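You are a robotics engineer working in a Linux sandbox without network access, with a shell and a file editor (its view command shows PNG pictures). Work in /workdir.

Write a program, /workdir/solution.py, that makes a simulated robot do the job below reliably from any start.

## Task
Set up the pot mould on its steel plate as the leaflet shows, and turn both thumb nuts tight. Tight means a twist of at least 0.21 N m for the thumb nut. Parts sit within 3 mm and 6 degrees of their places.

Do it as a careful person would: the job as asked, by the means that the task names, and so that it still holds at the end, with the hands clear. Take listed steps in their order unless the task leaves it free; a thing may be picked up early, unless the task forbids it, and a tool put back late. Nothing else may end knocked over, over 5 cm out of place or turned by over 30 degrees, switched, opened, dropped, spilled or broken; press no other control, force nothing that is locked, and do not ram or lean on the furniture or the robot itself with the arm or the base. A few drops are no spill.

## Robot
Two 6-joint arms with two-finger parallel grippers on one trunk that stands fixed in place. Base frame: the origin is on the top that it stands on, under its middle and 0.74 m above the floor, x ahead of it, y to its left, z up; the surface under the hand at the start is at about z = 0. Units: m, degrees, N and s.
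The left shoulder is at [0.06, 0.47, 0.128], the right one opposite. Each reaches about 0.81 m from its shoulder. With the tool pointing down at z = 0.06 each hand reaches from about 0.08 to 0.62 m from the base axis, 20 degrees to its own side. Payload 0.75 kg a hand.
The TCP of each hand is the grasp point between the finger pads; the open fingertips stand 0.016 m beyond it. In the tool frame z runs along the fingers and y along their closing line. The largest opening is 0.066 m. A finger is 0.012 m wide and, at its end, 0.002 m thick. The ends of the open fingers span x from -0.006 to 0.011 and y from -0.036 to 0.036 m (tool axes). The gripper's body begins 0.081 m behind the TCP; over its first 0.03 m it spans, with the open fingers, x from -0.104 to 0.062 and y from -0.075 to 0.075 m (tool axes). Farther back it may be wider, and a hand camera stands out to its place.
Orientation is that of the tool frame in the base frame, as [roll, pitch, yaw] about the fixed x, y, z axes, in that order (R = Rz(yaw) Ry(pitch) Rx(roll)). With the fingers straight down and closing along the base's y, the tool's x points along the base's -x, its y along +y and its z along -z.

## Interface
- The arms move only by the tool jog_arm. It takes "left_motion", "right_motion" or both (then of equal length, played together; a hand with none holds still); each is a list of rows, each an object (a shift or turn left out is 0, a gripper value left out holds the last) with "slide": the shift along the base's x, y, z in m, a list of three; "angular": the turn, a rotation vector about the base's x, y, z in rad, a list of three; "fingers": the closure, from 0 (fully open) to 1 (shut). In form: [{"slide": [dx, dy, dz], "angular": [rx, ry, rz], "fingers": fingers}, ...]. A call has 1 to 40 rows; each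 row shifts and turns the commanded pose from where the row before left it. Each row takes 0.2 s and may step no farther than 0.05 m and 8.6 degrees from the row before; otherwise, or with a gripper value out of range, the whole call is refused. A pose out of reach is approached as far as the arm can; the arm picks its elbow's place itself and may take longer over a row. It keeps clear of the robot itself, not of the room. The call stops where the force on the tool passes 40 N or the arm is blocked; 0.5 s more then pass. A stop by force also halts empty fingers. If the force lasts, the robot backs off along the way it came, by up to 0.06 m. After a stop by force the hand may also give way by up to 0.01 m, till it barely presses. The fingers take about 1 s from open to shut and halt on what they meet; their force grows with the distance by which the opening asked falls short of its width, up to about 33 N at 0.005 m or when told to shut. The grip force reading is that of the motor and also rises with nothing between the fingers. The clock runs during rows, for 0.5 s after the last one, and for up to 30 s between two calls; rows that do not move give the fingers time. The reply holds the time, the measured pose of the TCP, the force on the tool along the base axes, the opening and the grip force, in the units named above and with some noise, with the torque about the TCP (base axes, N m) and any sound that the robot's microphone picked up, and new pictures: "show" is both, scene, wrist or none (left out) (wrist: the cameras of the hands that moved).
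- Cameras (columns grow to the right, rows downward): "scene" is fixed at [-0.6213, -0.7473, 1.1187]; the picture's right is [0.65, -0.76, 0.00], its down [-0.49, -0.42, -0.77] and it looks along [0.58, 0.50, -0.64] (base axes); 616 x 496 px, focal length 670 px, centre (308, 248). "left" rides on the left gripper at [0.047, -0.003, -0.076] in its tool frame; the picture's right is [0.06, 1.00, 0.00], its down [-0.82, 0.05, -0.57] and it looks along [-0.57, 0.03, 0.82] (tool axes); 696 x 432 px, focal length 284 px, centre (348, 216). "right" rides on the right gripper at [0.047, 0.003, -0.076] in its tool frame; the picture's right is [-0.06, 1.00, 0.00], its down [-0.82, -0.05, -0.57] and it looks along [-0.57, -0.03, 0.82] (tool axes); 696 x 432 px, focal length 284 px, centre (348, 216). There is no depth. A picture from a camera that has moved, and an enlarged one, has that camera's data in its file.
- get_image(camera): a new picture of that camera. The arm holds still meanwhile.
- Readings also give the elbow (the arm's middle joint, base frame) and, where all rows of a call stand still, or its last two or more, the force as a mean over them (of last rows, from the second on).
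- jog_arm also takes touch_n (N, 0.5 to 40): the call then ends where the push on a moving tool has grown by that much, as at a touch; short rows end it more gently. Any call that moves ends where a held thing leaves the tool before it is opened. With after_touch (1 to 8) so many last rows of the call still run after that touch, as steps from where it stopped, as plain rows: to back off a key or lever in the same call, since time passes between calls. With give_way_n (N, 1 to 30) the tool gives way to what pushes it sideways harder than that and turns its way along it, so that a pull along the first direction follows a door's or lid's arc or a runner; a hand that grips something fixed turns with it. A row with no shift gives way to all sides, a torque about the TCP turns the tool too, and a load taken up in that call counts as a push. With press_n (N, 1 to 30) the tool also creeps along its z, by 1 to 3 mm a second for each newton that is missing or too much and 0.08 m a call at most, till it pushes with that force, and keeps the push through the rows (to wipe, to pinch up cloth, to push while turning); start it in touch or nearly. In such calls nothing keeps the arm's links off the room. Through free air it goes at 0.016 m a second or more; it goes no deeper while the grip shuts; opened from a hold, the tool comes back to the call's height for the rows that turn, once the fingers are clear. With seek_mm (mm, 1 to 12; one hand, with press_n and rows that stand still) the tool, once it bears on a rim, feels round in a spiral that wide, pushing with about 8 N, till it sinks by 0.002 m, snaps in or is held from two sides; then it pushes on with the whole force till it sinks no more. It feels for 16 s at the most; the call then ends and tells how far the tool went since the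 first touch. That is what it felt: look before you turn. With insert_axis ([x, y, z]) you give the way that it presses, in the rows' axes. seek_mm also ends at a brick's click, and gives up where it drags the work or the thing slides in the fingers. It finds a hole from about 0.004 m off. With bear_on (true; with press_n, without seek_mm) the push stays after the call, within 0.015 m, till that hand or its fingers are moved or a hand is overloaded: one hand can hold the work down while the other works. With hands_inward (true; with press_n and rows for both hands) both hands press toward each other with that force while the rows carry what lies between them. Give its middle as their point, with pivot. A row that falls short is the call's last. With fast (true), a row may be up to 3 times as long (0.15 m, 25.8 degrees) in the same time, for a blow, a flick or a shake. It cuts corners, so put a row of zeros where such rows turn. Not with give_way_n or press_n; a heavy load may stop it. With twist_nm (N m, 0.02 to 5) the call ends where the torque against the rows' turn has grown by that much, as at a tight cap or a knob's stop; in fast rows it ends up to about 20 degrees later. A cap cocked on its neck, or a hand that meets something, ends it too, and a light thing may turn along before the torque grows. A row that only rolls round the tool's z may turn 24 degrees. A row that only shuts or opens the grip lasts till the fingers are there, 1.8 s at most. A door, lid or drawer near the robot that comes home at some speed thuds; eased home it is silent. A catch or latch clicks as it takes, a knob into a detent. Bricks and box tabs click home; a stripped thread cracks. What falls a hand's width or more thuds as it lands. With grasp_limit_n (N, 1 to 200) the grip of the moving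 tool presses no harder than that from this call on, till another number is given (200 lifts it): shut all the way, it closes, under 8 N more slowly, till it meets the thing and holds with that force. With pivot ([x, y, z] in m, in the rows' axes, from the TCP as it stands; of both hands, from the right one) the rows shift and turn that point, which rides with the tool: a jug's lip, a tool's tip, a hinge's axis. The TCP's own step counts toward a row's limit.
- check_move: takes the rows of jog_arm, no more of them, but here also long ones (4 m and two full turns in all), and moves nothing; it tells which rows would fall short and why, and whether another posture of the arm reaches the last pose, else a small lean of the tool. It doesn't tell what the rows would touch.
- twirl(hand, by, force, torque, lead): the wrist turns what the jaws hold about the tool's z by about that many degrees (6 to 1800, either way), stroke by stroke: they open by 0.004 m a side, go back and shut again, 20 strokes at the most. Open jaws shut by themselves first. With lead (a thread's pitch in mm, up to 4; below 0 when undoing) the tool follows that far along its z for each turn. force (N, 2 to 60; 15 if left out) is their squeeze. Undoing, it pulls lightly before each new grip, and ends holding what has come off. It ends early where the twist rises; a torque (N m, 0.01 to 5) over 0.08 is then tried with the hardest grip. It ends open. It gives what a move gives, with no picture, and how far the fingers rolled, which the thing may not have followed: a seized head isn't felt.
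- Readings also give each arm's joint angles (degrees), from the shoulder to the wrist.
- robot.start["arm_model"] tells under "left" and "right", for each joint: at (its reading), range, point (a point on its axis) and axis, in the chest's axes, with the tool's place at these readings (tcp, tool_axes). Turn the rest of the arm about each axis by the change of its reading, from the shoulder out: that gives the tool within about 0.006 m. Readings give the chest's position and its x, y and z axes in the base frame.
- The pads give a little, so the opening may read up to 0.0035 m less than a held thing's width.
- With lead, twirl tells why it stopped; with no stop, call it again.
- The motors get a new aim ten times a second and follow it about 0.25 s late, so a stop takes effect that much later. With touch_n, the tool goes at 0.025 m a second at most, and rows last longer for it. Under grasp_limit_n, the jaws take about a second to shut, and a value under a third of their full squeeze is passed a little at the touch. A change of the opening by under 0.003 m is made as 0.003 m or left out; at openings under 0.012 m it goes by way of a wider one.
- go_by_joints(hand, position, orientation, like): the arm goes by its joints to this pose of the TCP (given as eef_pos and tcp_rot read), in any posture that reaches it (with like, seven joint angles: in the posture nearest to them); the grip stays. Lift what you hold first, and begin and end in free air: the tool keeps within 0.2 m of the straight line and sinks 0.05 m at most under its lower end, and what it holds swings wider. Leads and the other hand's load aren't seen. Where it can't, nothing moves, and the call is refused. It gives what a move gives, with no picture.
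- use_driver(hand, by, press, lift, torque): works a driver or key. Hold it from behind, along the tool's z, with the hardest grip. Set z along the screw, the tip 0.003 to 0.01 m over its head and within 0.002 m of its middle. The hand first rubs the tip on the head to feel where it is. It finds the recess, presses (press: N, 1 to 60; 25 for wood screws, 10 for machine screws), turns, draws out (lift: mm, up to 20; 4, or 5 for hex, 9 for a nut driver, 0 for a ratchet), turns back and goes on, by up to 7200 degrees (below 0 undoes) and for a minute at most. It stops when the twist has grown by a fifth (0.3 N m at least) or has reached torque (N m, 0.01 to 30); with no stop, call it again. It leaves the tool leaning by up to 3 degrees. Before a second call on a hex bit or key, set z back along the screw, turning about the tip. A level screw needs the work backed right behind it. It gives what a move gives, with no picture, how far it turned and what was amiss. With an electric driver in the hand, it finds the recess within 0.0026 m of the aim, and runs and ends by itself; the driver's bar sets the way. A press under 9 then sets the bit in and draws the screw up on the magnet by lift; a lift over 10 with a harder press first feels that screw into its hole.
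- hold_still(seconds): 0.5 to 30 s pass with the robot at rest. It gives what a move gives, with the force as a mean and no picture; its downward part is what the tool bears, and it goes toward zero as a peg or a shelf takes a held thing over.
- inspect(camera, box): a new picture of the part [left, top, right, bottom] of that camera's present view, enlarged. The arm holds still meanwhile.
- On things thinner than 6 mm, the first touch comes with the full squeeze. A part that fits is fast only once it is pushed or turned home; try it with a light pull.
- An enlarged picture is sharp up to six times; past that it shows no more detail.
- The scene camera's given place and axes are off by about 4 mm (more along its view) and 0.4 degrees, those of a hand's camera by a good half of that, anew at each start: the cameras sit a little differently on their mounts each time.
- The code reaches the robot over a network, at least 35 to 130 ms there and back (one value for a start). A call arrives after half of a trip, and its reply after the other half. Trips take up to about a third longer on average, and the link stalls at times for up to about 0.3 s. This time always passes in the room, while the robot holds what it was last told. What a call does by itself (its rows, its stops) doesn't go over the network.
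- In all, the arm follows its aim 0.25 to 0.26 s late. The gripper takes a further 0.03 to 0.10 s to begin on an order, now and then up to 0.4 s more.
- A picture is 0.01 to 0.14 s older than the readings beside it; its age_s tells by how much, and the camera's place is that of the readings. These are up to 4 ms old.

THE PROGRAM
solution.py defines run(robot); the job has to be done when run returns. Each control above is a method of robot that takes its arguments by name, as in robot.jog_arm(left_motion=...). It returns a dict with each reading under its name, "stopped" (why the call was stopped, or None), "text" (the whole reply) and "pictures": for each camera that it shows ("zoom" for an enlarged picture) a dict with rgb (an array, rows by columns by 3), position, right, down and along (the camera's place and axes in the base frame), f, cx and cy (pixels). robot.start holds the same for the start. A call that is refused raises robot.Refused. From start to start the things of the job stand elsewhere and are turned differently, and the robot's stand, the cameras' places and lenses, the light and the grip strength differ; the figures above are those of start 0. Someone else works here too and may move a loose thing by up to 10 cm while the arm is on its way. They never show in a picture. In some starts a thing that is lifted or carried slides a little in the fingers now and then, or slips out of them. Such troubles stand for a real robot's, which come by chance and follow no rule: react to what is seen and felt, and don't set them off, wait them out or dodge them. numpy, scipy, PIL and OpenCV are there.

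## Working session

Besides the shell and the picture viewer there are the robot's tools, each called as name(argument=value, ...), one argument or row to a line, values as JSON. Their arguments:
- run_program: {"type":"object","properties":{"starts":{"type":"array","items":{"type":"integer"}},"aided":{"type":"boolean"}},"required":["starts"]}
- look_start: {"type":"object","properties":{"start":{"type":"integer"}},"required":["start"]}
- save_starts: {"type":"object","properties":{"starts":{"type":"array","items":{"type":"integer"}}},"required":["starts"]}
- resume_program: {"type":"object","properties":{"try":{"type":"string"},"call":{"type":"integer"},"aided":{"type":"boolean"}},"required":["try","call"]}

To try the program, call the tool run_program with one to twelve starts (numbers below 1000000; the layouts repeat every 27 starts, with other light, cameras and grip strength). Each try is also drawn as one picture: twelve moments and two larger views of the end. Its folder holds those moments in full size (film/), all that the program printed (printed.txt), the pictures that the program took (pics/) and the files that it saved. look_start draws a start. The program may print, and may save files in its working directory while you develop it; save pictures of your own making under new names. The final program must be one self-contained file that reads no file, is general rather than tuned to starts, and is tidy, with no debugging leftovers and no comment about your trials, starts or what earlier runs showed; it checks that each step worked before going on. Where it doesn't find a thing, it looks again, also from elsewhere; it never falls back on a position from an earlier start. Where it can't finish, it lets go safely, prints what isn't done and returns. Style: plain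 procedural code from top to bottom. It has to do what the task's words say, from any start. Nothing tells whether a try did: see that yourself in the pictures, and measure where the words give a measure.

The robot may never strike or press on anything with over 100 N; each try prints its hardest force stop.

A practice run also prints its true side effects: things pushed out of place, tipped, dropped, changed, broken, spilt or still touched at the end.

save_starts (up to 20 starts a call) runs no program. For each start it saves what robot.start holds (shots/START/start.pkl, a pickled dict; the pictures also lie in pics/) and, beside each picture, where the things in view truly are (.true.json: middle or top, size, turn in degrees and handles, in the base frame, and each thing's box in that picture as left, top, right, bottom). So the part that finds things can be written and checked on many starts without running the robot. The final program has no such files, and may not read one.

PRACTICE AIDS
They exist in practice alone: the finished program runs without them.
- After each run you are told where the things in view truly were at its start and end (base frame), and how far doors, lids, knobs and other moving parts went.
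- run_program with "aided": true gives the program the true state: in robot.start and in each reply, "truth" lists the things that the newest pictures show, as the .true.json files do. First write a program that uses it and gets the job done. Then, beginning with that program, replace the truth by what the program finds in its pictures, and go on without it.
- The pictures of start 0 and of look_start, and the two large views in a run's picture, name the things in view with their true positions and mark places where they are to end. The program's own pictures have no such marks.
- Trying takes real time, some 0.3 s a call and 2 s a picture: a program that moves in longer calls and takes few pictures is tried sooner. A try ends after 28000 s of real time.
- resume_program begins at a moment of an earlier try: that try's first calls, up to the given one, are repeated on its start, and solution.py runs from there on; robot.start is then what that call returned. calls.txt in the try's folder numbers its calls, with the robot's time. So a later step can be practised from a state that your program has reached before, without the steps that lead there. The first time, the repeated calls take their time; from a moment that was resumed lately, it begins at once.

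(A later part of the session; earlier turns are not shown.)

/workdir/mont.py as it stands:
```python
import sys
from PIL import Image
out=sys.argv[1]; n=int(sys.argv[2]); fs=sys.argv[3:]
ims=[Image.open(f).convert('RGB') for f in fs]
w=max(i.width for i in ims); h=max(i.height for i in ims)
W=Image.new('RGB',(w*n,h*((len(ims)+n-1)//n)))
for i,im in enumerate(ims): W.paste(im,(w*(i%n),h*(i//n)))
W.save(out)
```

```bash
cd /workdir && cat src/arm.py src/plan.py
```

```text
# ---------------------------------------------------------------- the arms' state and plain moves
# An arm's "q" are its true joints: those that it reads plus the errors found by sight. Its "trim"
# is what the last look showed the hand to be off from there.

FRICTION = np.radians([0.1, 0.73, 0.35, 0.03, 0.05, 0.1])
FULL_OPENING, SIDE_WALL = 0.066, 0.6
ARMS, THINGS, CELL = {}, [], {}


class Failed(Exception):
    """A step didn't work."""


def read_pose(reply, side):
    angles = Rotation.from_euler("xyz", reply[side + "_tcp_rot"], degrees=True)
    return pose(reply[side + "_eef_pos"], angles.as_matrix())


def new_arm(side, start):
    hand, read = node(pose(), HAND_SHAPE), read_pose(start, side)
    mount = inv(read) @ camera_pose(start["pictures"][side])
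    joints = joints_for(side, read)
    arm = {"side": side, "hand": hand, "given mount": mount, "camera": node(mount, None, hand),
           "fingers": {s: node(pose(), FINGERS[s], hand) for s in FINGERS}, "held": None,
           "opening": FULL_OPENING, "errors": np.zeros(12), "trim": pose(),
           "read": joints, "command": joints, "aim": joints, "way": np.ones(6), "bias": np.zeros(6)}
    update_arm(arm, read)
    return arm


def other_arm(arm):
    return ARMS["right" if arm["side"] == "left" else "left"]


def true_pose(side, read, errors):
    return tool_pose(side, read + errors[:6]) @ nudged(pose(), errors[6:])


def update_arm(arm, read=None):
    joints = None if read is None else joints_for(arm["side"], read)
    if joints is not None:
        arm["read"] = joints
    arm["q"] = arm["read"] + arm["errors"][:6]
    arm["hand"]["T"] = arm["trim"] @ true_pose(arm["side"], arm["read"], arm["errors"])
    for s, finger in arm["fingers"].items():
        finger["T"] = pose((0, s * arm["opening"] / 2, 0))


def keep_trim(arm):
    """Go on from the pose at which the hand was just seen."""
    arm["trim"] = arm["hand"]["T"] @ inv(true_pose(arm["side"], arm["read"], arm["errors"]))


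def joints_to(arm, T):
    """The true joints that bring the hand to this pose."""
    q = joints_for(arm["side"], inv(arm["trim"]) @ T @ inv(nudged(pose(), arm["errors"][6:])))
    if q is None:
        raise Failed("a pose is out of reach")
    return q


def take_reply(reply):
    for side, arm in ARMS.items():
        arm["opening"] = reply[side + "_gripper_width"]
        update_arm(arm, read_pose(reply, side))
        arm["twist"] = read_pose(reply, side)[:3, 2] @ reply[side + "_torque"]
    CELL["time"] = reply["time_s"]  #DEV
    CELL["reply"] = reply  #DEV


def forget(thing):
    """Give up the thing's pose, and note where it was last."""
    thing.update(last=world(thing) if known(thing) else thing["last"], T=None, parent=None, doubted=False, tight=False)


def check_hold(arm):
    part = arm["held"]
    if part and arm["opening"] < 0.003:
        log("DROP", part["kind"], world(part)[:3, 3].round(3))  #DEV
        arm["held"], part["fell"] = None, True
        forget(part)
        raise Failed(f"the {part['kind']} has slipped out of the fingers")


def rows_between(side, a, b, stride):
    count = 1
    while True:
        poses = [tool_pose(side, a + (b - a) * k / count) for k in range(count + 1)]
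        steps = np.array([gap(A, B) for A, B in zip(poses, poses[1:])])
        excess = max(np.linalg.norm(steps[:, :3], axis=1).max() / stride,
                     np.linalg.norm(steps[:, 3:], axis=1).max() / min(0.14, 0.03 + 5 * stride))
        if excess <= 1:
            return [{"slide": step[:3].tolist(), "angular": step[3:].tolist()} for step in steps]
        count = max(count + 1, int(count * excess))


def move(arm, waypoints, stride=0.03, learn=1.0, opening=None, turning=True, **stops):
    """Lead the arm through these joints, making up for friction and sag. Tells whether it went all the way, freely.

    learn is the part of the remaining error that later moves take for sag. Without turning, friction
    is made up for as in the last move, so that the joints only ease off."""
    side, rows, free = arm["side"], [], True
    for q in waypoints:
        aim = q - arm["errors"][:6]
        arm["way"] = np.where((abs(aim - arm["aim"]) > 4e-4) & turning, np.sign(aim - arm["aim"]), arm["way"])
        command = aim + arm["bias"] + FRICTION * arm["way"]
        rows += rows_between(side, arm["command"], command, stride)
        arm["aim"], arm["command"] = aim, command
    if opening is not None:
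        rows[0]["fingers"] = float(np.clip(1 - opening / FULL_OPENING, 0, 1))
    rows.append({})
    for first in range(0, len(rows), 40):
        reply = CELL["robot"].jog_arm(**{side + "_motion": rows[first:first + 40]}, **stops)
        take_reply(reply)
        log_move(arm, rows, reply)  #DEV
        free = free and "leant on" not in reply["text"]
        if "left upper arm leant on" in reply["text"]:
            CELL["side limit"] = max(CELL["side limit"] - 0.008, SIDE_WALL - 0.05)
        if reply["stopped"] or "out of reach" in reply["text"]:
            arm["aim"] = arm["command"] = arm["read"]
            if arm["held"]:
                set_fingers(arm, 0)
            return False
    check_hold(arm)
    learn_sag(arm, learn * free)
    return free


def learn_sag(arm, share):
    arm["bias"] = arm["bias"] + share * np.clip(arm["aim"] - arm["read"], -0.04, 0.04)


def aimed_pose(arm):
    return arm["trim"] @ true_pose(arm["side"], arm["aim"], arm["errors"])


def slide(arm, goal, stride=0.01, learn=0.0):
    """Move the hand in a straight line."""
    start = aimed_pose(arm)
    d = gap(start, goal)
    count = int(max(np.linalg.norm(d[:3]), 0.15 * np.linalg.norm(d[3:])) / stride) + 1
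    shares = np.r_[0.25, 1:count + 1] / count
    return move(arm, [joints_to(arm, nudged(start, d * share)) for share in shares], 2 * stride, learn)


def gauge(place, along, across):
    """The matrix that gives a sideways miss in units of what is allowed (mm) along and across the place."""
    return spin("z", -yaw_of(place))[:2, :2] / MM / [[along], [across]]


def sideways_miss(arm, goal, points, allowed):
    """How far these points of the tool frame lie beside their places at the goal, by this gauge."""
    return np.linalg.norm((carry(arm["hand"]["T"], points) - carry(goal, points))[:, :2] @ allowed.T, axis=1).max()


def settle(arm, goal, points, allowed):
    """Come down on the goal with every joint sliding, again and again, till the points are over their places.

    Tells whether the arm could move freely."""
    q, above = joints_to(arm, goal), joints_to(arm, lifted(goal, 0.01))
    run_up = above - np.where(q >= above - 4e-4, 1, -1) * np.radians(0.55)
    for attempt in range(10):
        if attempt:
            learn_sag(arm, max(1 / attempt, 0.3))
        if not move(arm, [run_up, run_up, above, above, (above + q) / 2, q], 0.008, 0.0):
            return False
        miss = max(sideways_miss(arm, goal, points, allowed), abs(gap(arm["hand"]["T"], goal)[2]) / 0.0025)
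        log("   settle", fmt(gap(goal, arm["hand"]["T"])), f"miss {miss:.2f}")  #DEV
        if miss < 1 + 0.1 * attempt:
            break
    return True


def dip(arm, goal):
    """Go on to the goal in a straight line, so briskly that the joints don't stick."""
    start = aimed_pose(arm)
    d = gap(start, goal)
    count = max(round(np.linalg.norm(d[:3]) / 0.0048), 1)
    return move(arm, [joints_to(arm, nudged(start, d * k / count)) for k in range(1, count + 1)], 0.01, 0.0)


def ease_off(arm):
    """Stop pushing on what the hand bears against."""
    move(arm, [joints_to(arm, lifted(arm["hand"]["T"], -0.002))], learn=0.0, turning=False)


def set_fingers(arm, opening):
    row = {"fingers": float(np.clip(1 - opening / FULL_OPENING, 0, 1))}
    take_reply(CELL["robot"].jog_arm(**{arm["side"] + "_motion": [row, {}, {}]}))
    log_move(arm, [row], CELL["reply"])  #DEV
    check_hold(arm)
# ---------------------------------------------------------------- choosing grips and viewpoints

PAD = np.array([2, 0, 6]) * MM
SIGHT_LEAN = 10
TILTS = (0, -10, 10, -20, 20, -28, 28, -36, 36, -45, 45)
SIDE_TILTS = [side + tilt for side in (90, -90) for tilt in (0, -15, 15, -30, 30)]
NUT_FLATS = np.arange(22.5, 360, 45)
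# The turns that stand a part on end, or in which the round kinds lie.
ON_END = {"nut": [spin("x", 90) @ spin("z", side) for side in NUT_FLATS], "pin": [spin("y", 85)]}


def grips_on(width, release, places, headings=(0, 180), roll=0, cost=0.0, tilts=TILTS):
    """Tool poses in a part's frame with the pads' middle at these places, coming from its top rolled about its x.

    width lies between the pads, and the further opening release frees the part."""
    return [{"T": pose(np.array(place) * MM) @ spin("x", roll) @ spin("z", heading) @ spin("y", tilt) @ spin("x", 180)
             @ pose(-PAD), "width": width * MM, "free": min((width + release) * MM, FULL_OPENING),
             "cost": cost + abs(place[0]) / 22 + (((tilt + 45) % 90 - 45) / 25) ** 2}
            for place in places for heading in headings for tilt in tilts]


def along(xs, y, z):
    return [(sign * x, y, z) for x in xs for sign in ((1, -1) if x else (1,))]


def grips_all_round(width, height, depth, inset, xs):
    """The grips on the bottom and the sides of a block that has fallen over."""
    return (grips_on(width, 10, along(xs, 0, depth), roll=180)
            + grips_on(height, 10, along(xs, inset, height / 2), roll=-90)
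            + grips_on(height, 10, along(xs, -inset, height / 2), roll=90))


GRIPS = {
    "core": grips_on(56, 10, along((0, 20, 38), 0, 33)) + grips_all_round(56, 46, 13, 12, (0, 25)),
    "long wall": grips_on(12, 7, along((0, 15, 30, 50, 68), 0, 50)) + grips_all_round(12, 62, 12, 4, (0, 25, 50)),
    "end wall": grips_on(10, 6, along((0, 12, 30), 0, 54)) + grips_all_round(10, 62, 10, 5, (0, 22)),
    "collar": ([grip for z in (12.5, 16.5, 18, 19) for grip in grips_on(31.9, 8, [(0, -68.65, z), (0, 68.65, z)], cost=z / 10 - 1.2)]
               + grips_on(24, 8, [(0, -73, 10), (0, 73, 10)], (90, 270), cost=6)),
    "bar": grips_on(26, 10, along((0, 15, 45, 70), 0, 12)) + grips_all_round(26, 14, 2, 10, (0, 20, 45)),
    "pin": grips_on(17.8, 10, [(0, 0, 57)], range(0, 360, 30)) + grips_on(17.8, 10, [(0, 0, 50)], tilts=SIDE_TILTS),
    "nut": (grips_on(29.6, 9, [(0, 0, 17)], NUT_FLATS) + grips_on(29.6, 9, [(0, 0, 8)], NUT_FLATS, 180)
            + grips_on(29.6, 9, [(0, 0, 12)], NUT_FLATS, tilts=SIDE_TILTS)),
}

# These kinds are let go this far over their seats, to slide down by themselves: a hand would tip the long walls.
FALL = {"end wall": 0.042, "collar": 0.0275}


def strain(q):
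    """A cost that grows as the joints near the ends of their ranges."""
    slack = np.degrees(np.minimum(q - LOWEST_JOINTS, HIGHEST_JOINTS - q))
    return (np.maximum(1 - slack / 18, 0) ** 2).sum() + (q[3] / 1.5) ** 2 + 0.2 * (q[5] / np.pi) ** 2


def off_part(tool, distance):
    """The tool's pose moved upward along the faces of its fingers."""
    way = np.array([0, 0, 1]) - tool[2, 1] * tool[:3, 1]
    return pose(tool[:3, 3] + distance * way / np.linalg.norm(way), tool[:3, :3])


def way_up(side, part, place, grip, opening, room, rise):
    """The joints from the grip on a part at this place up into the open, or None if that way isn't clear."""
    gripper, bodies = gripper_balls(opening), standing(part)
    loaded = np.r_[gripper, gripper_balls(FULL_OPENING), load_balls(part["shape"], inv(grip))]
    path = []
    for height in np.arange(0, 0.19, 0.012):
        q = reachable(side, off_part(place @ grip, height))
        if q is None or room_at(side, q, gripper, bodies) < min(room + 0.05 * height, TRAVEL_ROOM):
            return None
        path.append(q)
        if (height >= rise and room_at(side, q, loaded, bodies) >= TRAVEL_ROOM
                and room_between(moved_balls(tool_pose(side, q), gripper), [node(place, part["shape"])]) >= TRAVEL_ROOM):
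            return path
    return None


def standoff(tool, grip):
    """How far the tool has to stay back from this pose to keep its fingertips off the table."""
    tips = [(x, y, 0.016) for x in (-0.004, 0.01) for y in (-grip["free"] / 2, grip["free"] / 2)]
    return max(0.002 - carry(tool, tips)[:, 2].min(), 0) / -tool[2, 2]


def failed_grips(part, place):
    """The hands and grips that have failed on the part at about this place."""
    return [grip for grip, T in part["failures"] if np.linalg.norm(gap(T, place) * (1, 1, 1, 0.05, 0.05, 0.05)) < 0.015]


def best_move(part, start, ends, most_cost=20, seated=False):
    """The easiest way for one hand to take the part from the start to one of the ends, or None."""
    options, failed, fall = [], failed_grips(part, start), seated * FALL.get(part["kind"], 0.0)
    for side, (number, grip) in itertools.product(ARMS, enumerate(GRIPS[part["kind"]])):
        tool = start @ grip["T"]
        usable = tool[2, 2] < -0.55 and grip["cost"] < most_cost and (side, number) not in failed
        first = reachable(side, lifted(tool, 0.05)) if usable else None
        for end in ends if first is not None else ():
            there = end @ grip["T"]
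            last = reachable(side, lifted(there, 0.05)) if there[2, 2] < -0.6 and abs(there[2, 1]) < 0.1 else None
            if last is not None and (back := np.ceil(max(standoff(tool, grip), standoff(there, grip)) / MM)) < 8:
                total = grip["cost"] + strain(first) + strain(last) + 0.1 * abs(first[5] - last[5]) + (back / 6) ** 2
                options.append((total + 3 * abs(tool[2, 1]), side, number, back, end))
    options.sort(key=lambda option: option[0])
    best = {"cost": most_cost}
    for spare, room, least_back, extra in ((0.016, 0.005, 0, 0), (0.008, 0.002, 0, 1), (0.008, 0.001, 5, 3))[:2 + part["fell"]]:
        ways = part["ways"].setdefault((start.tobytes(), spare), {})
        for cost, side, number, back, end in options[:400]:
            if cost + extra >= best["cost"]:
                break
            grip, back = GRIPS[part["kind"]][number], max(back, least_back)
            T, opening = grip["T"] @ pose((0, 0, -back * MM)), min(grip["width"] + spare, FULL_OPENING)
            if (side, number, back) not in ways:
                clear = room_between(moved_balls(T, HAND_BALLS), [node(pose(), part["shape"])]) > 0.004
                ways[side, number, back] = clear and way_up(side, part, start, T, opening, room, 0.06)
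            down = ways[side, number, back] and way_up(side, part, lifted(end, fall), T, grip["free"], 0.0008, 0.048)
            if down:
                best = dict(grip, T=T, cost=cost + extra, side=side, number=number, end=end, opening=opening,
                            up=ways[side, number, back], down=down, seated=seated, fall=fall)
    return best if "side" in best else None


def free_spots(part, rests):
    """Groups of places on the table with room for the part in these turns and for the fingers, the handiest first."""
    bodies = standing(part)
    rests = on_table(np.array([pose(-rest[:3, :3] @ part["shape"]["middle"], rest[:3, :3]) for rest in rests]), part["shape"])
    around, all_alike = load_balls(part["shape"], rests[0]), part["kind"] in ON_END and lean_of(rests[0]) < 1
    places = [np.array([x, y]) for x in np.arange(0.09, min(0.55, CELL["back limit"] - 0.1), 0.03)
              for y in np.arange(-0.33, 0.34, 0.03)]
    for x, y in sorted(places, key=lambda p: max(np.linalg.norm(p - shoulder[:2]) for shoulder in SHOULDER.values())):
        for yaw in (0,) if all_alike else (0, 45, 90, 135):
            if room_between(moved_balls(flat(x, y, yaw), around), bodies) > 0.02:
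                yield [flat(x, y, yaw + more) @ rest for more in range(0, 360, 45 if all_alike else 180) for rest in rests]


def by_way_of(part, rests, ends, seated=False, best=None):
    """The move to a free spot, in one of these turns, that makes the way to the ends easiest, unless best is easier."""
    for count, spots in enumerate(itertools.islice(free_spots(part, rests), 400)):
        limit = (best["cost"] if best else 24) - 2.5
        if limit < 1 or (best and count * len(spots) > 120):
            break
        first = best_move(part, world(part), spots, limit)
        onward = first and (best_move(part, first["end"], ends, limit - first["cost"], seated) if ends else {"cost": 0})
        if onward:
            best = dict(first, cost=first["cost"] + onward["cost"] + 2.5)
    return best


def plan_move(part, seats):
    """The next move of a part: to one of the seats, or to a spot from which that is easier. Without seats, to any spot.

    A part that lies on its side or its top is first stood on end, and if need be first moved into the open."""
    part["ways"] = {}
    best = by_way_of(part, [pose()], seats, True, best_move(part, world(part), seats, seated=True))
    on_end = ON_END.get(part["kind"], [spin("y", 90), spin("y", -90)])
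    lying = max((spin("x", angle) for angle in (90, 180, 270)), key=lambda rest: rest[2] @ world(part)[2])
    for rests, onward in ((on_end, [pose()]), ([lying], on_end)):
        if not best and lean_of(world(part)) > 45:
            ends = [spot for spots in itertools.islice(free_spots(part, onward), 0, 24, 3) for spot in spots]
            best = by_way_of(part, rests, ends)
    return best


def outward(arm, point):
    """The heading from the arm's shoulder to the point."""
    return np.degrees(np.arctan2(*(point - SHOULDER[arm["side"]])[1::-1]))


def viewpoint(arm, points, distance, dip, heading, bodies, roll=0):
    """Joints at which the camera sees the points past its fingers, about from this distance, dip and heading."""
    side, some, mount = arm["side"], carried_balls(arm), arm["camera"]["T"]
    middle, options = (points.min(0) + points.max(0)) / 2, []
    for swing, drop, stretch, twist in itertools.product((0, -18, 18, -40, 40, -75, 75), (0, -12, 12, -27, 27, 42),
                                                         (1, 0.8, 1.25), (0, -35, 35, -80, 80)):
        sight = pose(middle) @ spin("z", heading + swing) @ spin("y", 90 + dip + drop) @ pose((0, 0, -distance * stretch))
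        tool = sight @ spin("z", roll + twist) @ spin("y", SIGHT_LEAN) @ pose(-mount[:3, 3])
        q = reachable(side, tool)
        if q is not None:
            cost = (swing / 30) ** 2 + (drop / 25) ** 2 + ((stretch - 1) / 0.3) ** 2 + (twist / 70) ** 2 + strain(q)
            options.append((cost, q, tool))
    tall = [body for body in bodies if corners_of(body)[:, 2].max() > 0.125]
    best = (np.inf, None)
    for cost, q, tool in sorted(options, key=lambda option: option[0])[:300]:
        if cost < best[0] and room_at(side, q, some, bodies, 0.015) >= TRAVEL_ROOM:
            lens = dict(CELL["lenses"][side], camera=node(tool @ mount))
            fingers = [node(tool @ finger["T"], finger["shape"]) for finger in arm["fingers"].values()]
            seen = in_frame(lens, project(lens, points)[0], 8) & ~hidden((tool @ mount)[:3, 3], points, tall + fingers)
            if seen.any() and cost + 5 * (1 - seen.mean()) < best[0]:
                best = cost + 5 * (1 - seen.mean()), q
    return best[1]
```

```bash
cd /workdir && awk '/^\[478\]/,/^\[706\]/' runs/039_start75/log.txt | cut -c1-190 | head -130
```

```text
[478]   work end wall  -0.7   0.2   0.0 / -0.0   0.0   0.1 hand  -0.0  -0.3  -0.6 /  0.1  -0.1   0.1 [0.72 0.71] [0.96 0.94 0.79 0.49 0.92] [243. 418. 216. 112. 576. 343.] [' -0.3  -0.1   0.
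k91 k92 [478]   RESULT end wall True True  -0.7   0.2   0.0 / -0.0   0.0   0.1 
[478] CK 264
[478] CK 264
[478] PLAN collar right seated tilt 0 cost 0.5 grip [  0. -69.  16.] [ 0.474 -0.338 -0.   ] [ 0.331 -0.052  0.039] [-0.  0.  1.]
[486]     guess 0  -0.1  -0.5  -0.0 / -0.1  -0.0   0.2 0.7 571.0
[486]     guess -0.04  17.6   2.1  -0.1 / -0.2  -0.2   0.4 0.56 593.0
[486]     guess 0.04 -16.6  -2.3  -0.1 / -0.2  -0.2   0.6 0.57 547.0
[486]     guess -0.08  52.3   6.7  -0.1 / -0.2  -0.1   0.4 0.32 739.0
[486]     guess 0.08 -53.4  -7.5  -0.1 / -0.3  -0.1   0.7 0.53 452.0
[486]   look collar  -0.1  -0.5  -0.0 / -0.1  -0.0   0.2 hand   0.0   0.0   0.6 /  0.1   0.0  -0.0 0.7 571.0
k93 [486] CK 268
[504]    likely collar [153.7 152.3 -39.6 -33.6   0.  -54.2 -57.  -47.7 -67.8 -73.5   0.  -40.8] [ 1.09  1.08 -0.64 -0.48  0.   -0.53 -0.61 -0.49 -0.63 -0.65  0.   -0.57]
[504]     try collar 475.3 -339.7  -0.0 / -0.0   0.0   7.4 0.92 611.0 [1.]
[504] SURVEY 1 collar 475.3 -339.7  -0.0 / -0.0   0.0   7.4
[504] CK 277
[504] PLAN collar right seated tilt 0 cost 0.5 grip [ 0. 69. 16.] [ 0.475 -0.34  -0.   ] [ 0.331 -0.052  0.039] [ 0. -0.  1.]
[504]    route left [array([-45., -17.,  84.,   1., 107.,  90.]), array([-62., -13.,  99.,  23.,  77.,   8.]), array([-82., -13., 113.,  35.,  47., -54.])]
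[515]     guess 0  27.6  13.3  -0.0 /  0.0   0.0  -1.6 0.24 655.0
[515]     guess -0.04 -15.0   9.2  -0.1 / -0.1  -0.1  -1.4 0.2 578.0
[515]     guess 0.04  51.8  15.9  -0.1 / -0.0  -0.0  -1.5 0.68 636.0
[515]     guess -0.08 -52.6   5.2  -0.1 / -0.1  -0.0  -1.4 0.25 401.0
[515]     guess 0.08  51.8  15.9  -0.1 / -0.0  -0.0  -1.5 0.68 636.0
[515]   look collar  51.8  15.9  -0.1 / -0.0  -0.0  -1.5 hand  -0.0   0.0   0.7 / -0.0   0.1   0.0 0.68 636.0
k94 [515] CK 281
[515]    route left [array([-83., -14., 116.,  35.,  45., -53.]), array([-37., -13.,  90.,  17.,  95., -18.]), array([-15., -18.,  85.,   0., 105.,   0.])]
[535]    likely collar [153.6 156.   15.9  15.7   0.    0.  -32.8 -32.9   0.    0.  -35.5 -55.5] [ 0.92  0.99  0.35  0.34  0.    0.   -0.31 -0.31  0.    0.   -0.33 -0.46]
[535]     try collar 536.1 -312.0  -0.0 / -0.0  -0.0   5.5 0.9 670.0 [0.95]
[535] SURVEY 1 collar 536.1 -312.0  -0.0 / -0.0  -0.0   5.5
[535] CK 290
[535] PLAN collar right seated tilt 0 cost 0.5 grip [ 0. 69. 16.] [ 0.536 -0.312 -0.   ] [ 0.331 -0.052  0.039] [ 0. -0.  1.]
[535]    route left [array([-45., -17.,  84.,   0., 107.,  90.]), array([-63., -10., 104.,   2.,  99.,  23.]), array([-82., -13., 113.,  35.,  47., -54.])]
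[546]     guess 0  -0.1   0.6  -0.0 /  0.0  -0.0   0.2 0.69 568.0
[546]     guess -0.04 -18.0  -1.0  -0.1 / -0.1  -0.2   0.5 0.57 544.0
[546]     guess 0.04  19.8   2.8  -0.1 / -0.2  -0.1   0.3 0.42 734.0
[546]     guess -0.08 -66.4  -6.2  -0.1 / -0.1  -0.2   0.7 0.53 434.0
[546]     guess 0.08  52.9   6.1  -0.0 / -0.0  -0.2   0.0 0.35 675.0
[546]   look collar  -0.1   0.6  -0.0 /  0.0  -0.0   0.2 hand  -0.0   0.0   0.4 / -0.0  -0.0  -0.0 0.69 568.0
k95 [546] CK 294
[546]    route left [array([-83., -15., 115.,  35.,  45., -53.]), array([-37., -13.,  90.,  17.,  95., -18.]), array([-15., -18.,  85.,   0., 105.,   0.])]
[566]    likely collar [144.2 145.6  12.8   0.   -9.8  -7.7  -5.7 -19.3  -5.2 -21.3 -18.1  -8.2] [ 0.91  0.99  0.26  0.   -0.12 -0.09 -0.09 -0.26 -0.05 -0.19 -0.22 -0.1 ]
[566]     try collar 537.1 -312.5  -0.0 / -0.0  -0.0   5.6 0.88 634.0 [0.92]
[566] SURVEY 1 collar 537.1 -312.5  -0.0 / -0.0  -0.0   5.6
[566] CK 303
[566] PLAN collar right seated tilt 0 cost 0.7 grip [ 0. 69. 18.] [ 0.537 -0.312 -0.   ] [ 0.331 -0.052  0.039] [ 0. -0.  1.]
[566]    route left [array([-45., -17.,  84.,  -0., 107.,  90.]), array([-63., -11.,  95.,  25.,  84.,   5.]), array([-82., -13., 113.,  35.,  47., -54.])]
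[577]     guess 0  -1.2   1.4  -0.0 / -0.0  -0.0   0.2 0.71 569.0
[577]     guess -0.04 -26.7  -0.8  -0.1 / -0.3  -0.3   0.7 0.58 533.0
[577]     guess 0.04  15.7   3.2  -0.1 / -0.1  -0.2   0.4 0.54 608.0
[577]     guess -0.08 -62.3  -4.8  -0.1 / -0.2  -0.1   0.6 0.54 461.0
[577]     guess 0.08  56.5   7.2  -0.0 / -0.1   0.0   0.1 0.34 694.0
[577]   look collar  -1.2   1.4  -0.0 / -0.0  -0.0   0.2 hand  -0.0   0.0   0.7 /  0.0   0.0  -0.0 0.71 569.0
k96 [585]    settle  -0.2   0.3  -1.2 /  0.1   0.2   0.2 miss 0.62
[586]   at grip True  -1.1   0.3  -0.9 /  0.1   0.2   0.3
[588]   gripped 0.0314  -1.2   0.2  -2.2 /  0.0   0.3   0.3
[592]   lifted 0.0314  -2.5   0.1 -12.8 / -0.5   1.4  -0.0
[592]    route right [array([26., 38., 63.,  0., 80., 20.]), array([38., 30., 65., -9., 89., 12.]), array([ 64.,  22.,  76.,  -0.,  82., -26.])]
[597]   work collar  -0.2  -0.3  -0.4 /  0.2   0.2   0.3 hand   1.8  -0.4  -0.4 /  0.1   0.7   0.1 [0.76 0.76] [0.91 0.97 0.58 0.72 0.72 0.8 ] [866. 414. 184. 199.  32. 640. 743.] []
k97 k98 [604]    settle  -0.5   0.4   6.9 /  1.0  -0.6   0.1 miss 2.78
[607]    settle  -0.1   0.4  -0.5 /  0.1  -0.1   0.1 miss 0.77
[607]   work collar   0.1   0.1   0.0 /  0.1   0.1   0.1 hand  -0.6   0.4  -0.0 / -0.2  -0.4   0.1 [0.84 0.84] [0.93 0.97 0.66 1.   0.66 0.6 ] [843. 442. 213. 119.  19. 470. 394.] []
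k99 k100 [607]   line up   0.8   0.7  -0.1 / -0.5   0.2   0.1 miss 1.64
[612]    settle  -0.6  -1.1  -3.0 / -0.2   0.1   0.1 miss 1.78
[615]    settle   0.2   1.3   3.1 /  0.1  -0.1  -0.1 miss 1.76
[618]    settle   1.4  -0.5   0.0 /  0.1  -0.2   0.1 miss 2.13
[622]    settle   0.4  -0.1   0.2 /  0.1  -0.1   0.1 miss 0.58
[622]   work collar   0.0   0.0   0.0 / -0.0  -0.0  -0.0 hand  -0.4   0.1   0.1 / -0.0  -0.1  -0.0 [0.84 0.84] [0.93 0.96 0.72 1.   0.66 0.59] [844. 435. 223. 115.  19. 495. 374.] []
k101 k102 [622]   line up   0.1   0.0   0.5 / -0.1  -0.1   0.1 miss 0.26
[624]   work collar   0.1  -0.0   0.3 / -0.4  -0.2   0.0 hand   0.3   0.0   0.4 /  0.0   0.2  -0.1 [0.88 0.88] [0.89 1.   0.56 0.86 0.61 0.61] [778. 432. 214. 201.  14. 339. 503.] []
k103 k104 [624]   dip collar [4.3 3.3 3.2 2.3]   0.1   0.2  29.2 /  0.4  -0.4  -0.1
[627]   work collar  -0.1  -0.0   0.1 / -0.2   0.1  -0.0 hand  -0.8   0.5  -0.7 / -0.1  -0.5  -0.1 [0.86 0.86] [0.95 0.95 0.58 0.88 0.69 0.78] [762. 417. 206. 219.   8. 307. 613.] []
k105 k106 [627]   dip collar [7.5 7.5 6.8 6.8]   0.7   0.8  25.3 /  0.0  -0.3  -0.1
[634]   work collar  -3.1   0.5  -0.0 /  0.0  -0.0   0.3 hand  -2.7  -0.1   0.2 /  0.1  -1.3   0.1 [0.31 0.24] [0.76 0.5  0.12 0.12 0.05 0.24] [654. 484. 254. 215.  86. 704. 912.] []
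k107 k108 [634] SETBACK a long wall has fallen over
[634] CK 339
[640] CK 342
[640]    route left [array([-83., -16., 116.,  35.,  44., -53.]), array([-58.,  -2.,  92.,  11.,  75.,   0.]), array([-50.,   1.,  87., -10.,  72.,  28.])]
[693]    route left [array([-45., -18.,  84.,  -0., 107.,  90.]), array([-40., -14.,  78.,   3., 119., -17.]), array([-45., -18.,  85.,   0., 105., -90.])]
[706]    likely end wall [68.3 68.3 52.4 51.7 63.6 63.  61.1 42.4 34.6 29.8] [0.92 0.9  0.98 0.98 0.88 0.85 0.92 0.88 1.04 0.98]
```

```bash
cd /workdir && ls runs/039_start75 | head -20; ls runs/039_start75/k10[1-8]*; rm -f v/a.png; python3 mont.py v/a.png 2 runs/039_start75/k103* runs/039_start75/k104* runs/039_start75/k105* runs/039_start75/k106* runs/039_start75/k107* runs/039_start75/k108*; grep -n '!!' runs/039_start75/log.txt | head -30 | cut -c1-220
```

```text
calls.txt
ck1020.pkl
ck1034.pkl
ck1058.pkl
ck1088.pkl
ck1133.pkl
ck1143.pkl
ck1151.pkl
ck1154.pkl
ck1162.pkl
ck1165.pkl
ck1173.pkl
ck1176.pkl
ck1184.pkl
ck1187.pkl
ck1195.pkl
ck1198.pkl
ck121.pkl
ck173.pkl
ck208.pkl
runs/039_start75/k101_work.png
runs/039_start75/k102_work.png
runs/039_start75/k103_work.png
runs/039_start75/k104_work.png
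runs/039_start75/k105_work.png
runs/039_start75/k106_work.png
runs/039_start75/k107_work.png
runs/039_start75/k108_work.png
733:[952]   !! left 6 ['heard: thud'] [88.0, 23.4, 0.0, 84.5, 0.0, 69.5, -8.5]
1115:[1584]   !! right 11 ['stopped in row 11 (right hand): the force on the tool passed its limit at 40 N (the readings are from after the stop); the commanded pose is now the measured one'] [51.0, -0.2, 0.0, 132.7, -10
1116:[1587]   !! right 9 ['stopped in row 9 (right hand): the force on the tool passed its limit at 40 N (the readings are from after the stop); the commanded pose is now the measured one'] [50.9, 1.1, 0.0, 131.9, -10.4,
1469:[2379]   !! left 13 ['stopped in row 9 (left hand): the force on the tool passed its limit at 40 N (the readings are from after the stop) (hand on the other arm); the commanded pose is now the measured one'] [59.0, 
1582:[2566]   !! right 11 ['stopped in row 11 (right hand): the force on the tool passed its limit at 43 N (the readings are from after the stop); the commanded pose is now the measured one'] [44.6, -13.4, 0.0, 156.7, 76
1585:[2569]   !! right 8 ['stopped in row 4 (right hand): the force on the tool passed its limit at 58 N (the readings are from after the stop); the commanded pose is now the measured one'] [48.0, -13.1, 0.0, 157.2, 80.9
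1589:[2583]   !! right 16 ['stopped in row 4 (right hand): the force on the tool passed its limit at 47 N (the readings are from after the stop); the commanded pose is now the measured one'] [51.0, -12.1, 0.0, 157.0, 84.
1591:[2584]   !! right 16 ['stopped in row 4 (right hand): the force on the tool passed its limit at 55 N (the readings are from after the stop); the commanded pose is now the measured one'] [55.0, -11.3, 0.0, 156.6, 87.
1593:[2585]   !! right 16 ['stopped in row 4 (right hand): the force on the tool passed its limit at 60 N (the readings are from after the stop); the commanded pose is now the measured one'] [57.9, -10.9, 0.0, 156.5, 90.
1595:[2591]   !! right 16 ['stopped in row 4 (right hand): the force on the tool passed its limit at 48 N (the readings are from after the stop); the commanded pose is now the measured one'] [60.5, -10.7, 0.0, 156.6, 94.
1597:[2593]   !! right 22 ['stopped in row 3 (right hand): the force on the tool passed its limit at 50 N (the readings are from after the stop); the commanded pose is now the measured one'] [62.3, -10.5, 0.0, 156.5, 96.
1599:[2594]   !! right 18 ['stopped in row 2 (right hand): the force on the tool passed its limit at 46 N (the readings are from after the stop); the commanded pose is now the measured one'] [62.5, -10.5, 0.0, 156.5, 96.
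1602:[2598]   !! right 31 ['stopped in row 5 (right hand): the force on the tool passed its limit at 63 N (the readings are from after the stop); the commanded pose is now the measured one'] [64.0, -11.0, 0.0, 156.8, 98.
1606:[2615]   !! right 39 ['stopped in row 3 (right hand): the force on the tool passed its limit at 47 N (the readings are from after the stop); the commanded pose is now the measured one'] [64.3, -11.0, 0.0, 156.8, 98.
1608:[2616]   !! right 39 ['stopped in row 3 (right hand): the force on the tool passed its limit at 58 N (the readings are from after the stop); the commanded pose is now the measured one'] [65.6, -11.4, 0.0, 156.8, 99.
1610:[2618]   !! right 39 ['stopped in row 3 (right hand): the force on the tool passed its limit at 62 N (the readings are from after the stop); the commanded pose is now the measured one'] [66.9, -11.7, 0.0, 156.8, 100
1612:[2624]   !! right 35 ['stopped in row 3 (right hand): the force on the tool passed its limit at 46 N (the readings are from after the stop); the commanded pose is now the measured one'] [67.5, -11.8, 0.0, 156.8, 100
1614:[2626]   !! right 35 ['stopped in row 3 (right hand): the force on the tool passed its limit at 54 N (the readings are from after the stop); the commanded pose is now the measured one'] [68.3, -11.9, 0.0, 156.7, 100
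1616:[2627]   !! right 35 ['stopped in row 3 (right hand): the force on the tool passed its limit at 44 N (the readings are from after the stop); the commanded pose is now the measured one'] [68.6, -11.9, 0.0, 156.6, 100
1619:[2632]   !! right 31 ['stopped in row 10 (right hand): the force on the tool passed its limit at 99 N (the readings are from after the stop); the commanded pose is now the measured one'] [73.9, -13.3, 0.0, 156.8, 96
1622:[2648]   !! right 13 ['stopped in row 3 (right hand): the force on the tool passed its limit at 53 N (the readings are from after the stop); the commanded pose is now the measured one'] [74.7, -13.0, 0.0, 156.5, 96.
1623:[2649]   !! right 13 ['stopped in row 3 (right hand): the force on the tool passed its limit at 45 N (the readings are from after the stop); the commanded pose is now the measured one'] [75.4, -13.1, 0.0, 156.4, 94.
1624:[2650]   !! right 13 ['stopped in row 3 (right hand): the force on the tool passed its limit at 46 N (the readings are from after the stop); the commanded pose is now the measured one'] [76.2, -13.1, 0.0, 156.3, 91.
1625:[2655]   !! right 13 ['stopped in row 3 (right hand): the force on the tool passed its limit at 47 N (the readings are from after the stop); the commanded pose is now the measured one'] [77.0, -13.1, 0.0, 156.2, 89.
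1626:[2656]   !! right 13 ['stopped in row 3 (right hand): the force on the tool passed its limit at 47 N (the readings are from after the stop); the commanded pose is now the measured one'] [78.0, -13.1, 0.0, 156.2, 87.
1627:[2658]   !! right 14 ['stopped in row 3 (right hand): the force on the tool passed its limit at 60 N (the readings are from after the stop); the commanded pose is now the measured one'] [79.4, -13.1, 0.0, 156.2, 84.
1630:[2662]   !! right 33 ['stopped in row 8 (right hand): the force on the tool passed its limit at 66 N (the readings are from after the stop); the commanded pose is now the measured one'] [80.2, -13.4, 0.0, 156.3, 90.
1634:[2680]   !! right 24 ['stopped in row 4 (right hand): the force on the tool passed its limit at 51 N (the readings are from after the stop); the commanded pose is now the measured one'] [81.2, -13.3, 0.0, 156.3, 79.
1636:[2683]   !! right 25 ['stopped in row 4 (right hand): the force on the tool passed its limit at 60 N (the readings are from after the stop); the commanded pose is now the measured one'] [82.4, -13.3, 0.0, 156.3, 69.
1638:[2684]   !! right 23 ['stopped in row 3 (right hand): the force on the tool passed its limit at 58 N (the readings are from after the stop); the commanded pose is now the measured one'] [83.5, -13.2, 0.0, 156.3, 66.
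```

View /workdir/v/a.png

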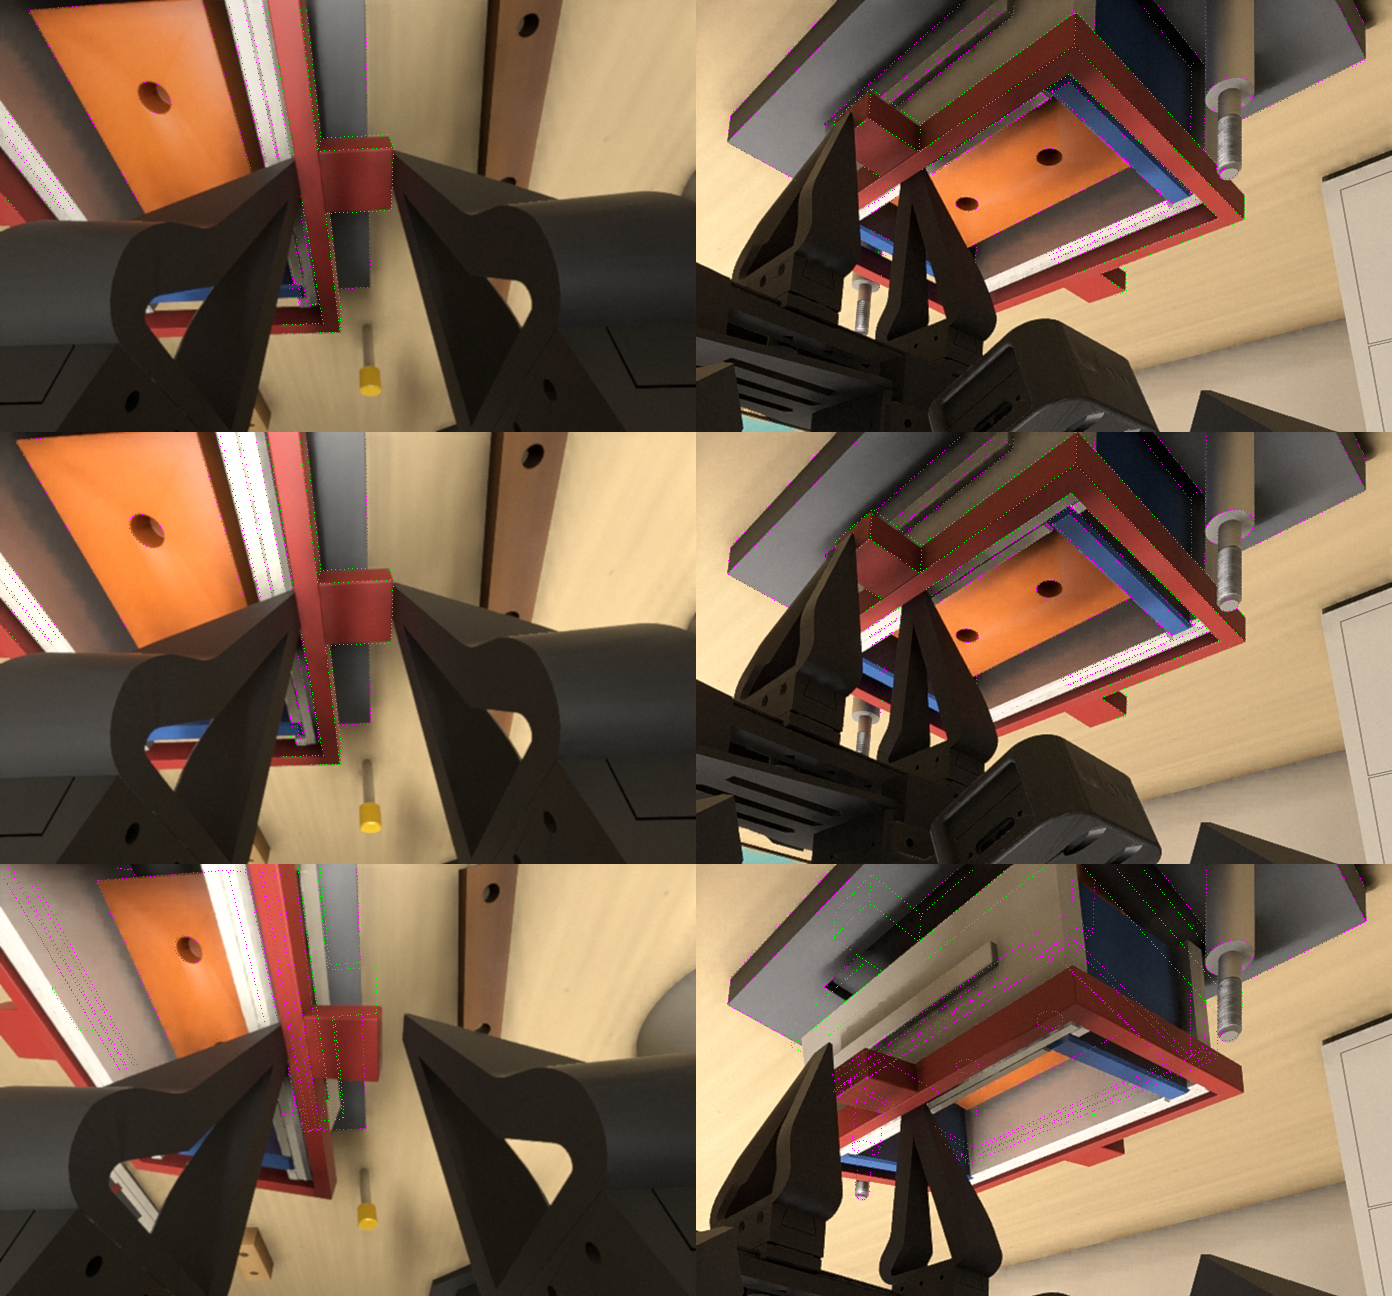

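```bash
cd /workdir && cat src/room.py; sed -n 1,200p src/shapes.py | grep -n -i -A14 "def collar\|COLLAR\|def long_wall" | head -70
```

```text
# ---------------------------------------------------------------- keeping clear
# The moving arm is covered by balls (x, y, z, radius), which are tried against the shapes.

LOWEST_JOINTS = np.radians([-165, -90, 42, -115, 14, -166])
HIGHEST_JOINTS = np.radians([165, 63, 160, 115, 119, 166])
LEVERS = np.array([0.55, 0.55, 0.45, 0.22, 0.28, 0.13])
TRAVEL_ROOM = 0.016


def balls(xs, ys, zs, radius):
    return np.array([(x, y, z, radius) for x in xs for y in ys for z in zs], float) * MM


UPPER_ARM_BALLS = np.r_[balls([0], [-30, 30], [160, 205, 250, 297], 27), balls([58], [-30, 30], [297], 27)]
FOREARM_BALLS = balls([0], [0], [50, 100, 150, 200, 250, 300], 50)
HAND_BALLS = np.r_[balls([-20, 20], [-58, -20, 20, 58], [-97, -120], 21), balls([0], [0], [-160], 48),
                   balls([-58, -84], [-7, 7], [-99, -127], 25), balls([47], [0], [-90], 21)]
FINGER_BALLS = MM * np.array([(x, y, 15 - d, 1) for d in (0, 7, 14, 22, 31, 42, 56, 75)
                              for x in np.linspace(max(min(-5, -0.39 * d), -30), min(10 + 0.26 * d, 32), 3)
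                              for y in (1, min(1 + 0.38 * d, 27))])


def moved_balls(T, some):
    return np.c_[carry(T, some[:, :3]), some[:, 3]]


def gripper_balls(opening):
    finger = FINGER_BALLS + (0, opening / 2, 0, 0)
    return np.r_[HAND_BALLS, finger, finger * (1, -1, 1, 1)]


def load_balls(shape, in_hand):
    points = np.r_[shape["corners"][::2], shape["points"][::8]]
    return moved_balls(in_hand, np.c_[points, np.zeros(len(points))])


def arm_bodies(arm, q=None):
    """The arm's shapes with its load, as it stands or at these joints."""
    frames = joint_frames(arm["side"], arm["q"] if q is None else q)
    bodies = [arm["hand"], *arm["fingers"].values()] + ([arm["held"]] if arm["held"] else [])
    if q is not None:
        bodies = [node(frames[6] @ inv(arm["hand"]["T"]) @ world(body), body["shape"]) for body in bodies]
    return bodies + [node(frames[1], UPPER_ARM_SHAPE), node(frames[2], FOREARM_SHAPE)]


def standing(*but):
    """The fixtures and all known things that no hand holds."""
    left_out = [arm["held"] for arm in ARMS.values()] + list(but)
    return [CELL["fixtures"]] + [t for t in THINGS if known(t) and not any(t is u for u in left_out)]


def room_between(some, bodies):
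    """The least distance of the balls from the bodies, up to 5 cm."""
    least = 0.05
    for body in bodies:
        shape = body["shape"]
        p = carry(inv(world(body)), some[:, :3])
        near = np.linalg.norm(p - shape["middle"], axis=1) - some[:, 3] < shape["radius"] + least
        if near.any():
            depth = p[near] @ shape["planes"][:, :3].T + shape["planes"][:, 3]
            least = min(least, (np.maximum.reduceat(depth, shape["firsts"], 1).min(1) - some[near, 3]).min())
    return least


def room_at(side, q, tool_balls, bodies, spare=0.0):
    """How far the arm keeps from the bodies (less the spare), the table, the room's walls, itself and its waist's axis."""
    frames = joint_frames(side, q)
    upper, tool = moved_balls(frames[1], UPPER_ARM_BALLS), moved_balls(frames[6], tool_balls)
    some = np.r_[upper, moved_balls(frames[2], FOREARM_BALLS), tool]
    table = (some[:, 2] - some[:, 3])[len(upper):] - CELL["floor"]
    walls = np.minimum(CELL["side limit"] - some[:, 1], CELL["back limit"] - some[:, 0]) - some[:, 3]
    wrist_ahead = (frames[3][:2, 3] - SHOULDER[side][:2]) @ frames[0][:2, 0]
    return min(room_between(some, bodies) - spare, 3 * table.min(), walls.min() + TRAVEL_ROOM, wrist_ahead - 0.075,
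               room_between(tool, [node(frames[1], UPPER_ARM_SHAPE)]), room_between(tool[tool[:, 3] > 0], [GUARD]))


def reachable(side, T):
    """The joints for this tool pose if they are well within their ranges, else None."""
    q = joints_for(side, T)
    return q if q is not None and (q > LOWEST_JOINTS).all() and (q < HIGHEST_JOINTS).all() else None


def carried_balls(arm):
    held = arm["held"]
    some = gripper_balls(arm["opening"])
    return some if held is None else np.r_[some, load_balls(held["shape"], held["T"])]


def route(arm, goal):
    """Joints to pass through on a clear way to the goal, or None."""
    side, start, some = arm["side"], arm["q"], carried_balls(arm)
    bodies = standing() + arm_bodies(other_arm(arm))
    tight = [(q, room_at(side, q, some, bodies) - 0.003) for q in (start, goal)]

    def length(*stops):
        return np.linalg.norm(np.diff(stops, axis=0) * LEVERS, axis=1).sum()

    def clear(q):
        needed = min([TRAVEL_ROOM] + [room + 0.15 * length(q, end) for end, room in tight])
        return room_at(side, q, some, bodies) >= needed

    def open_between(a, b):
        shares = np.linspace(0, 1, int(length(a, b) / 0.014) + 2)
        return all(clear(a + (b - a) * share) for k in range(4) for share in shares[(2 + k) % 4::4])

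    if tight[1][1] < -0.003:
        return None
    if open_between(start, goal):
        return [goal]
    random = np.random.default_rng(0)
    vias = start + random.uniform(-0.1, 1.1, (260, 1)) * (goal - start)
    vias += random.normal(size=(260, 6)) * random.uniform(0.1, 0.7, (260, 1)) + (0, -0.1, -0.15, 0, 0, 0)
    from_start, to_goal = [], []
    for via in sorted(np.clip(vias, LOWEST_JOINTS, HIGHEST_JOINTS), key=lambda q: length(start, q, goal)):
        if not clear(via):
            continue
        leaves, arrives = open_between(start, via), open_between(via, goal)
        if leaves and arrives:
            return [via, goal]
        from_start += [via] * leaves
        to_goal += [via] * arrives
    pairs = sorted(((a, b) for a in from_start for b in to_goal), key=lambda pair: length(start, *pair, goal))
    return next(([a, b, goal] for a, b in pairs[:150] if open_between(a, b)), None)


def eased(a, b):
    return [a + (b - a) * t * t * (3 - 2 * t) for t in np.linspace(0, 1, 8)[1:]]


def travel(arm, goal, opening=None):
    """Go to these joints by a clear way. Tells whether the arm got there."""
    arm["trim"] = pose()
    update_arm(arm)
    for _ in range(3):
        stops = route(arm, goal)
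        if stops is None:
            log("  no route", arm["side"], np.degrees(arm["q"]).round(), np.degrees(goal).round())  #DEV
            return False
        log("   route", arm["side"], [np.degrees(q).round() for q in [arm["q"]] + stops]) if len(stops) > 1 else None  #DEV
        if move(arm, [q for a, b in zip([arm["q"]] + stops, stops) for q in eased(a, b)], opening=opening):
            return True
    return False


def raised(arm, inward, shoulder=-18, elbow=85, bend=105, roll=0):
    """The joints of a posture high over the table, swung inward by this many degrees."""
    return np.radians([-inward if arm["side"] == "left" else inward, shoulder, elbow, 0, bend, roll])


def make_way(arm, bodies):
    """Take the arm to a resting posture clear of these bodies."""
    for angles in itertools.product((15, 0, 35, -20), (-18, -5, -35), (85, 65, 105), (105, 70)):
        q = raised(arm, *angles)
        if room_at(arm["side"], q, carried_balls(arm), standing() + bodies, 0.025) >= TRAVEL_ROOM and travel(arm, q):
            return
    raise Failed(f"the {arm['side']} arm finds no clear way")


def reach(arm, goal, opening=None):
    """Go to these joints, if need be after the other arm has made way."""
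    if not travel(arm, goal, opening):
        make_way(other_arm(arm), [body for q in np.linspace(arm["q"], goal, 4) for body in arm_bodies(arm, q)])
        if not travel(arm, goal, opening):
            raise Failed(f"the {arm['side']} arm finds no clear way")
14:def long_wall_shape():
15-    solids = chamfered(-78, 78, -6, 2, 0, 62, 2.0) + [block(-50, 50, -10, -6, 23, 29)]
16-    for x0, x1 in ((-78, -71.5), (-60.6, 60.6), (71.5, 78)):
17-        solids += chamfered(x0, x1, 0, 6, 0, 62, 1.0)
18-    return make_shape(solids)
19-
20-
21:def collar_shape():
22-    return make_shape([block(-86.6, 86.6, 52.7, 60.6, 0, 12), block(-86.6, 86.6, -60.6, -52.7, 0, 12),
23-                       block(78.7, 86.6, -52.7, 52.7, 0, 12), block(-86.6, -78.7, -52.7, 52.7, 0, 12),
24-                       block(-12, 12, 60.6, 84.6, 0, 12), block(-12, 12, -84.6, -60.6, 0, 12)])
25-
26-
27-def on_board(x, up):
28-    """A point of the leaflet's leaning face."""
29-    return x, -96.5 + up * np.sin(np.radians(28)), 3 + up * np.cos(np.radians(28))
30-
31-
32-def leaflet_shape():
33-    solids = [solid([on_board(-210, 0), on_board(210, 0), (210, 96.5, 3), (-210, 96.5, 3)],
34-                    [on_board(-210, 297), on_board(210, 297), (210, 48, 265), (-210, 48, 265)], True)]
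35-    lines = [(on_board(-210, up), on_board(210, up)) for up in (0, 96, 182, 268, 297)]
--
74:    "collar": collar_shape(),
75-    "bar": make_shape([block(-122, 122, -13, 13, 0, 14)],
76-                      rings=[(-108, 4.5, 14), (108, 4.5, 14), (-26, 5.4, 14), (26, 5.4, 14)]),
77-    "pin": make_shape([solid(circle(0, 3.5, 0, 10), circle(0, 5, 2, 10), True)], rods=[(0, 5, 2, 45), (0, 8.9, 45, 59.5)],
78-                      rings=[(0, 8.9, 45), (0, 8.8, 59.8)], painted=slice(2, 3)),
79-    "nut": make_shape([solid(circle(0, 16, 6, 8), circle(0, 16, 18, 8)), solid(circle(0, 10, 0, 16), circle(0, 10, 6, 16), True)],
80-                      rings=[(0, 4.2, 18)], painted=slice(1)),
81-    "holder": make_shape([block(-50, 50, -18, 18, 0, 22)], rings=[(-26, 6, 22), (26, 6, 22)]),
82-    "leaflet": leaflet_shape(),
83-}
84-FINGERS = {-1: finger_shape(-1), 1: finger_shape(1)}
85-FIXTURES, GUARD = fixture_shape(), node(pose(), guard_shape())
86-UPPER_ARM_SHAPE = make_shape([block(-22, 22, -54, 54, 0, 322), block(22, 85, -54, 54, 275, 322)], pitch=1000)
87-FOREARM_SHAPE = make_shape([block(-28, 28, -50, 50, -28, 200), block(-36, 36, -45, 45, 200, 330)], pitch=1000)
88-HAND_SHAPE = make_shape([block(-36, 36, -75, 75, -130, -81), block(-36, 36, -42, 42, -220, -130),
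```

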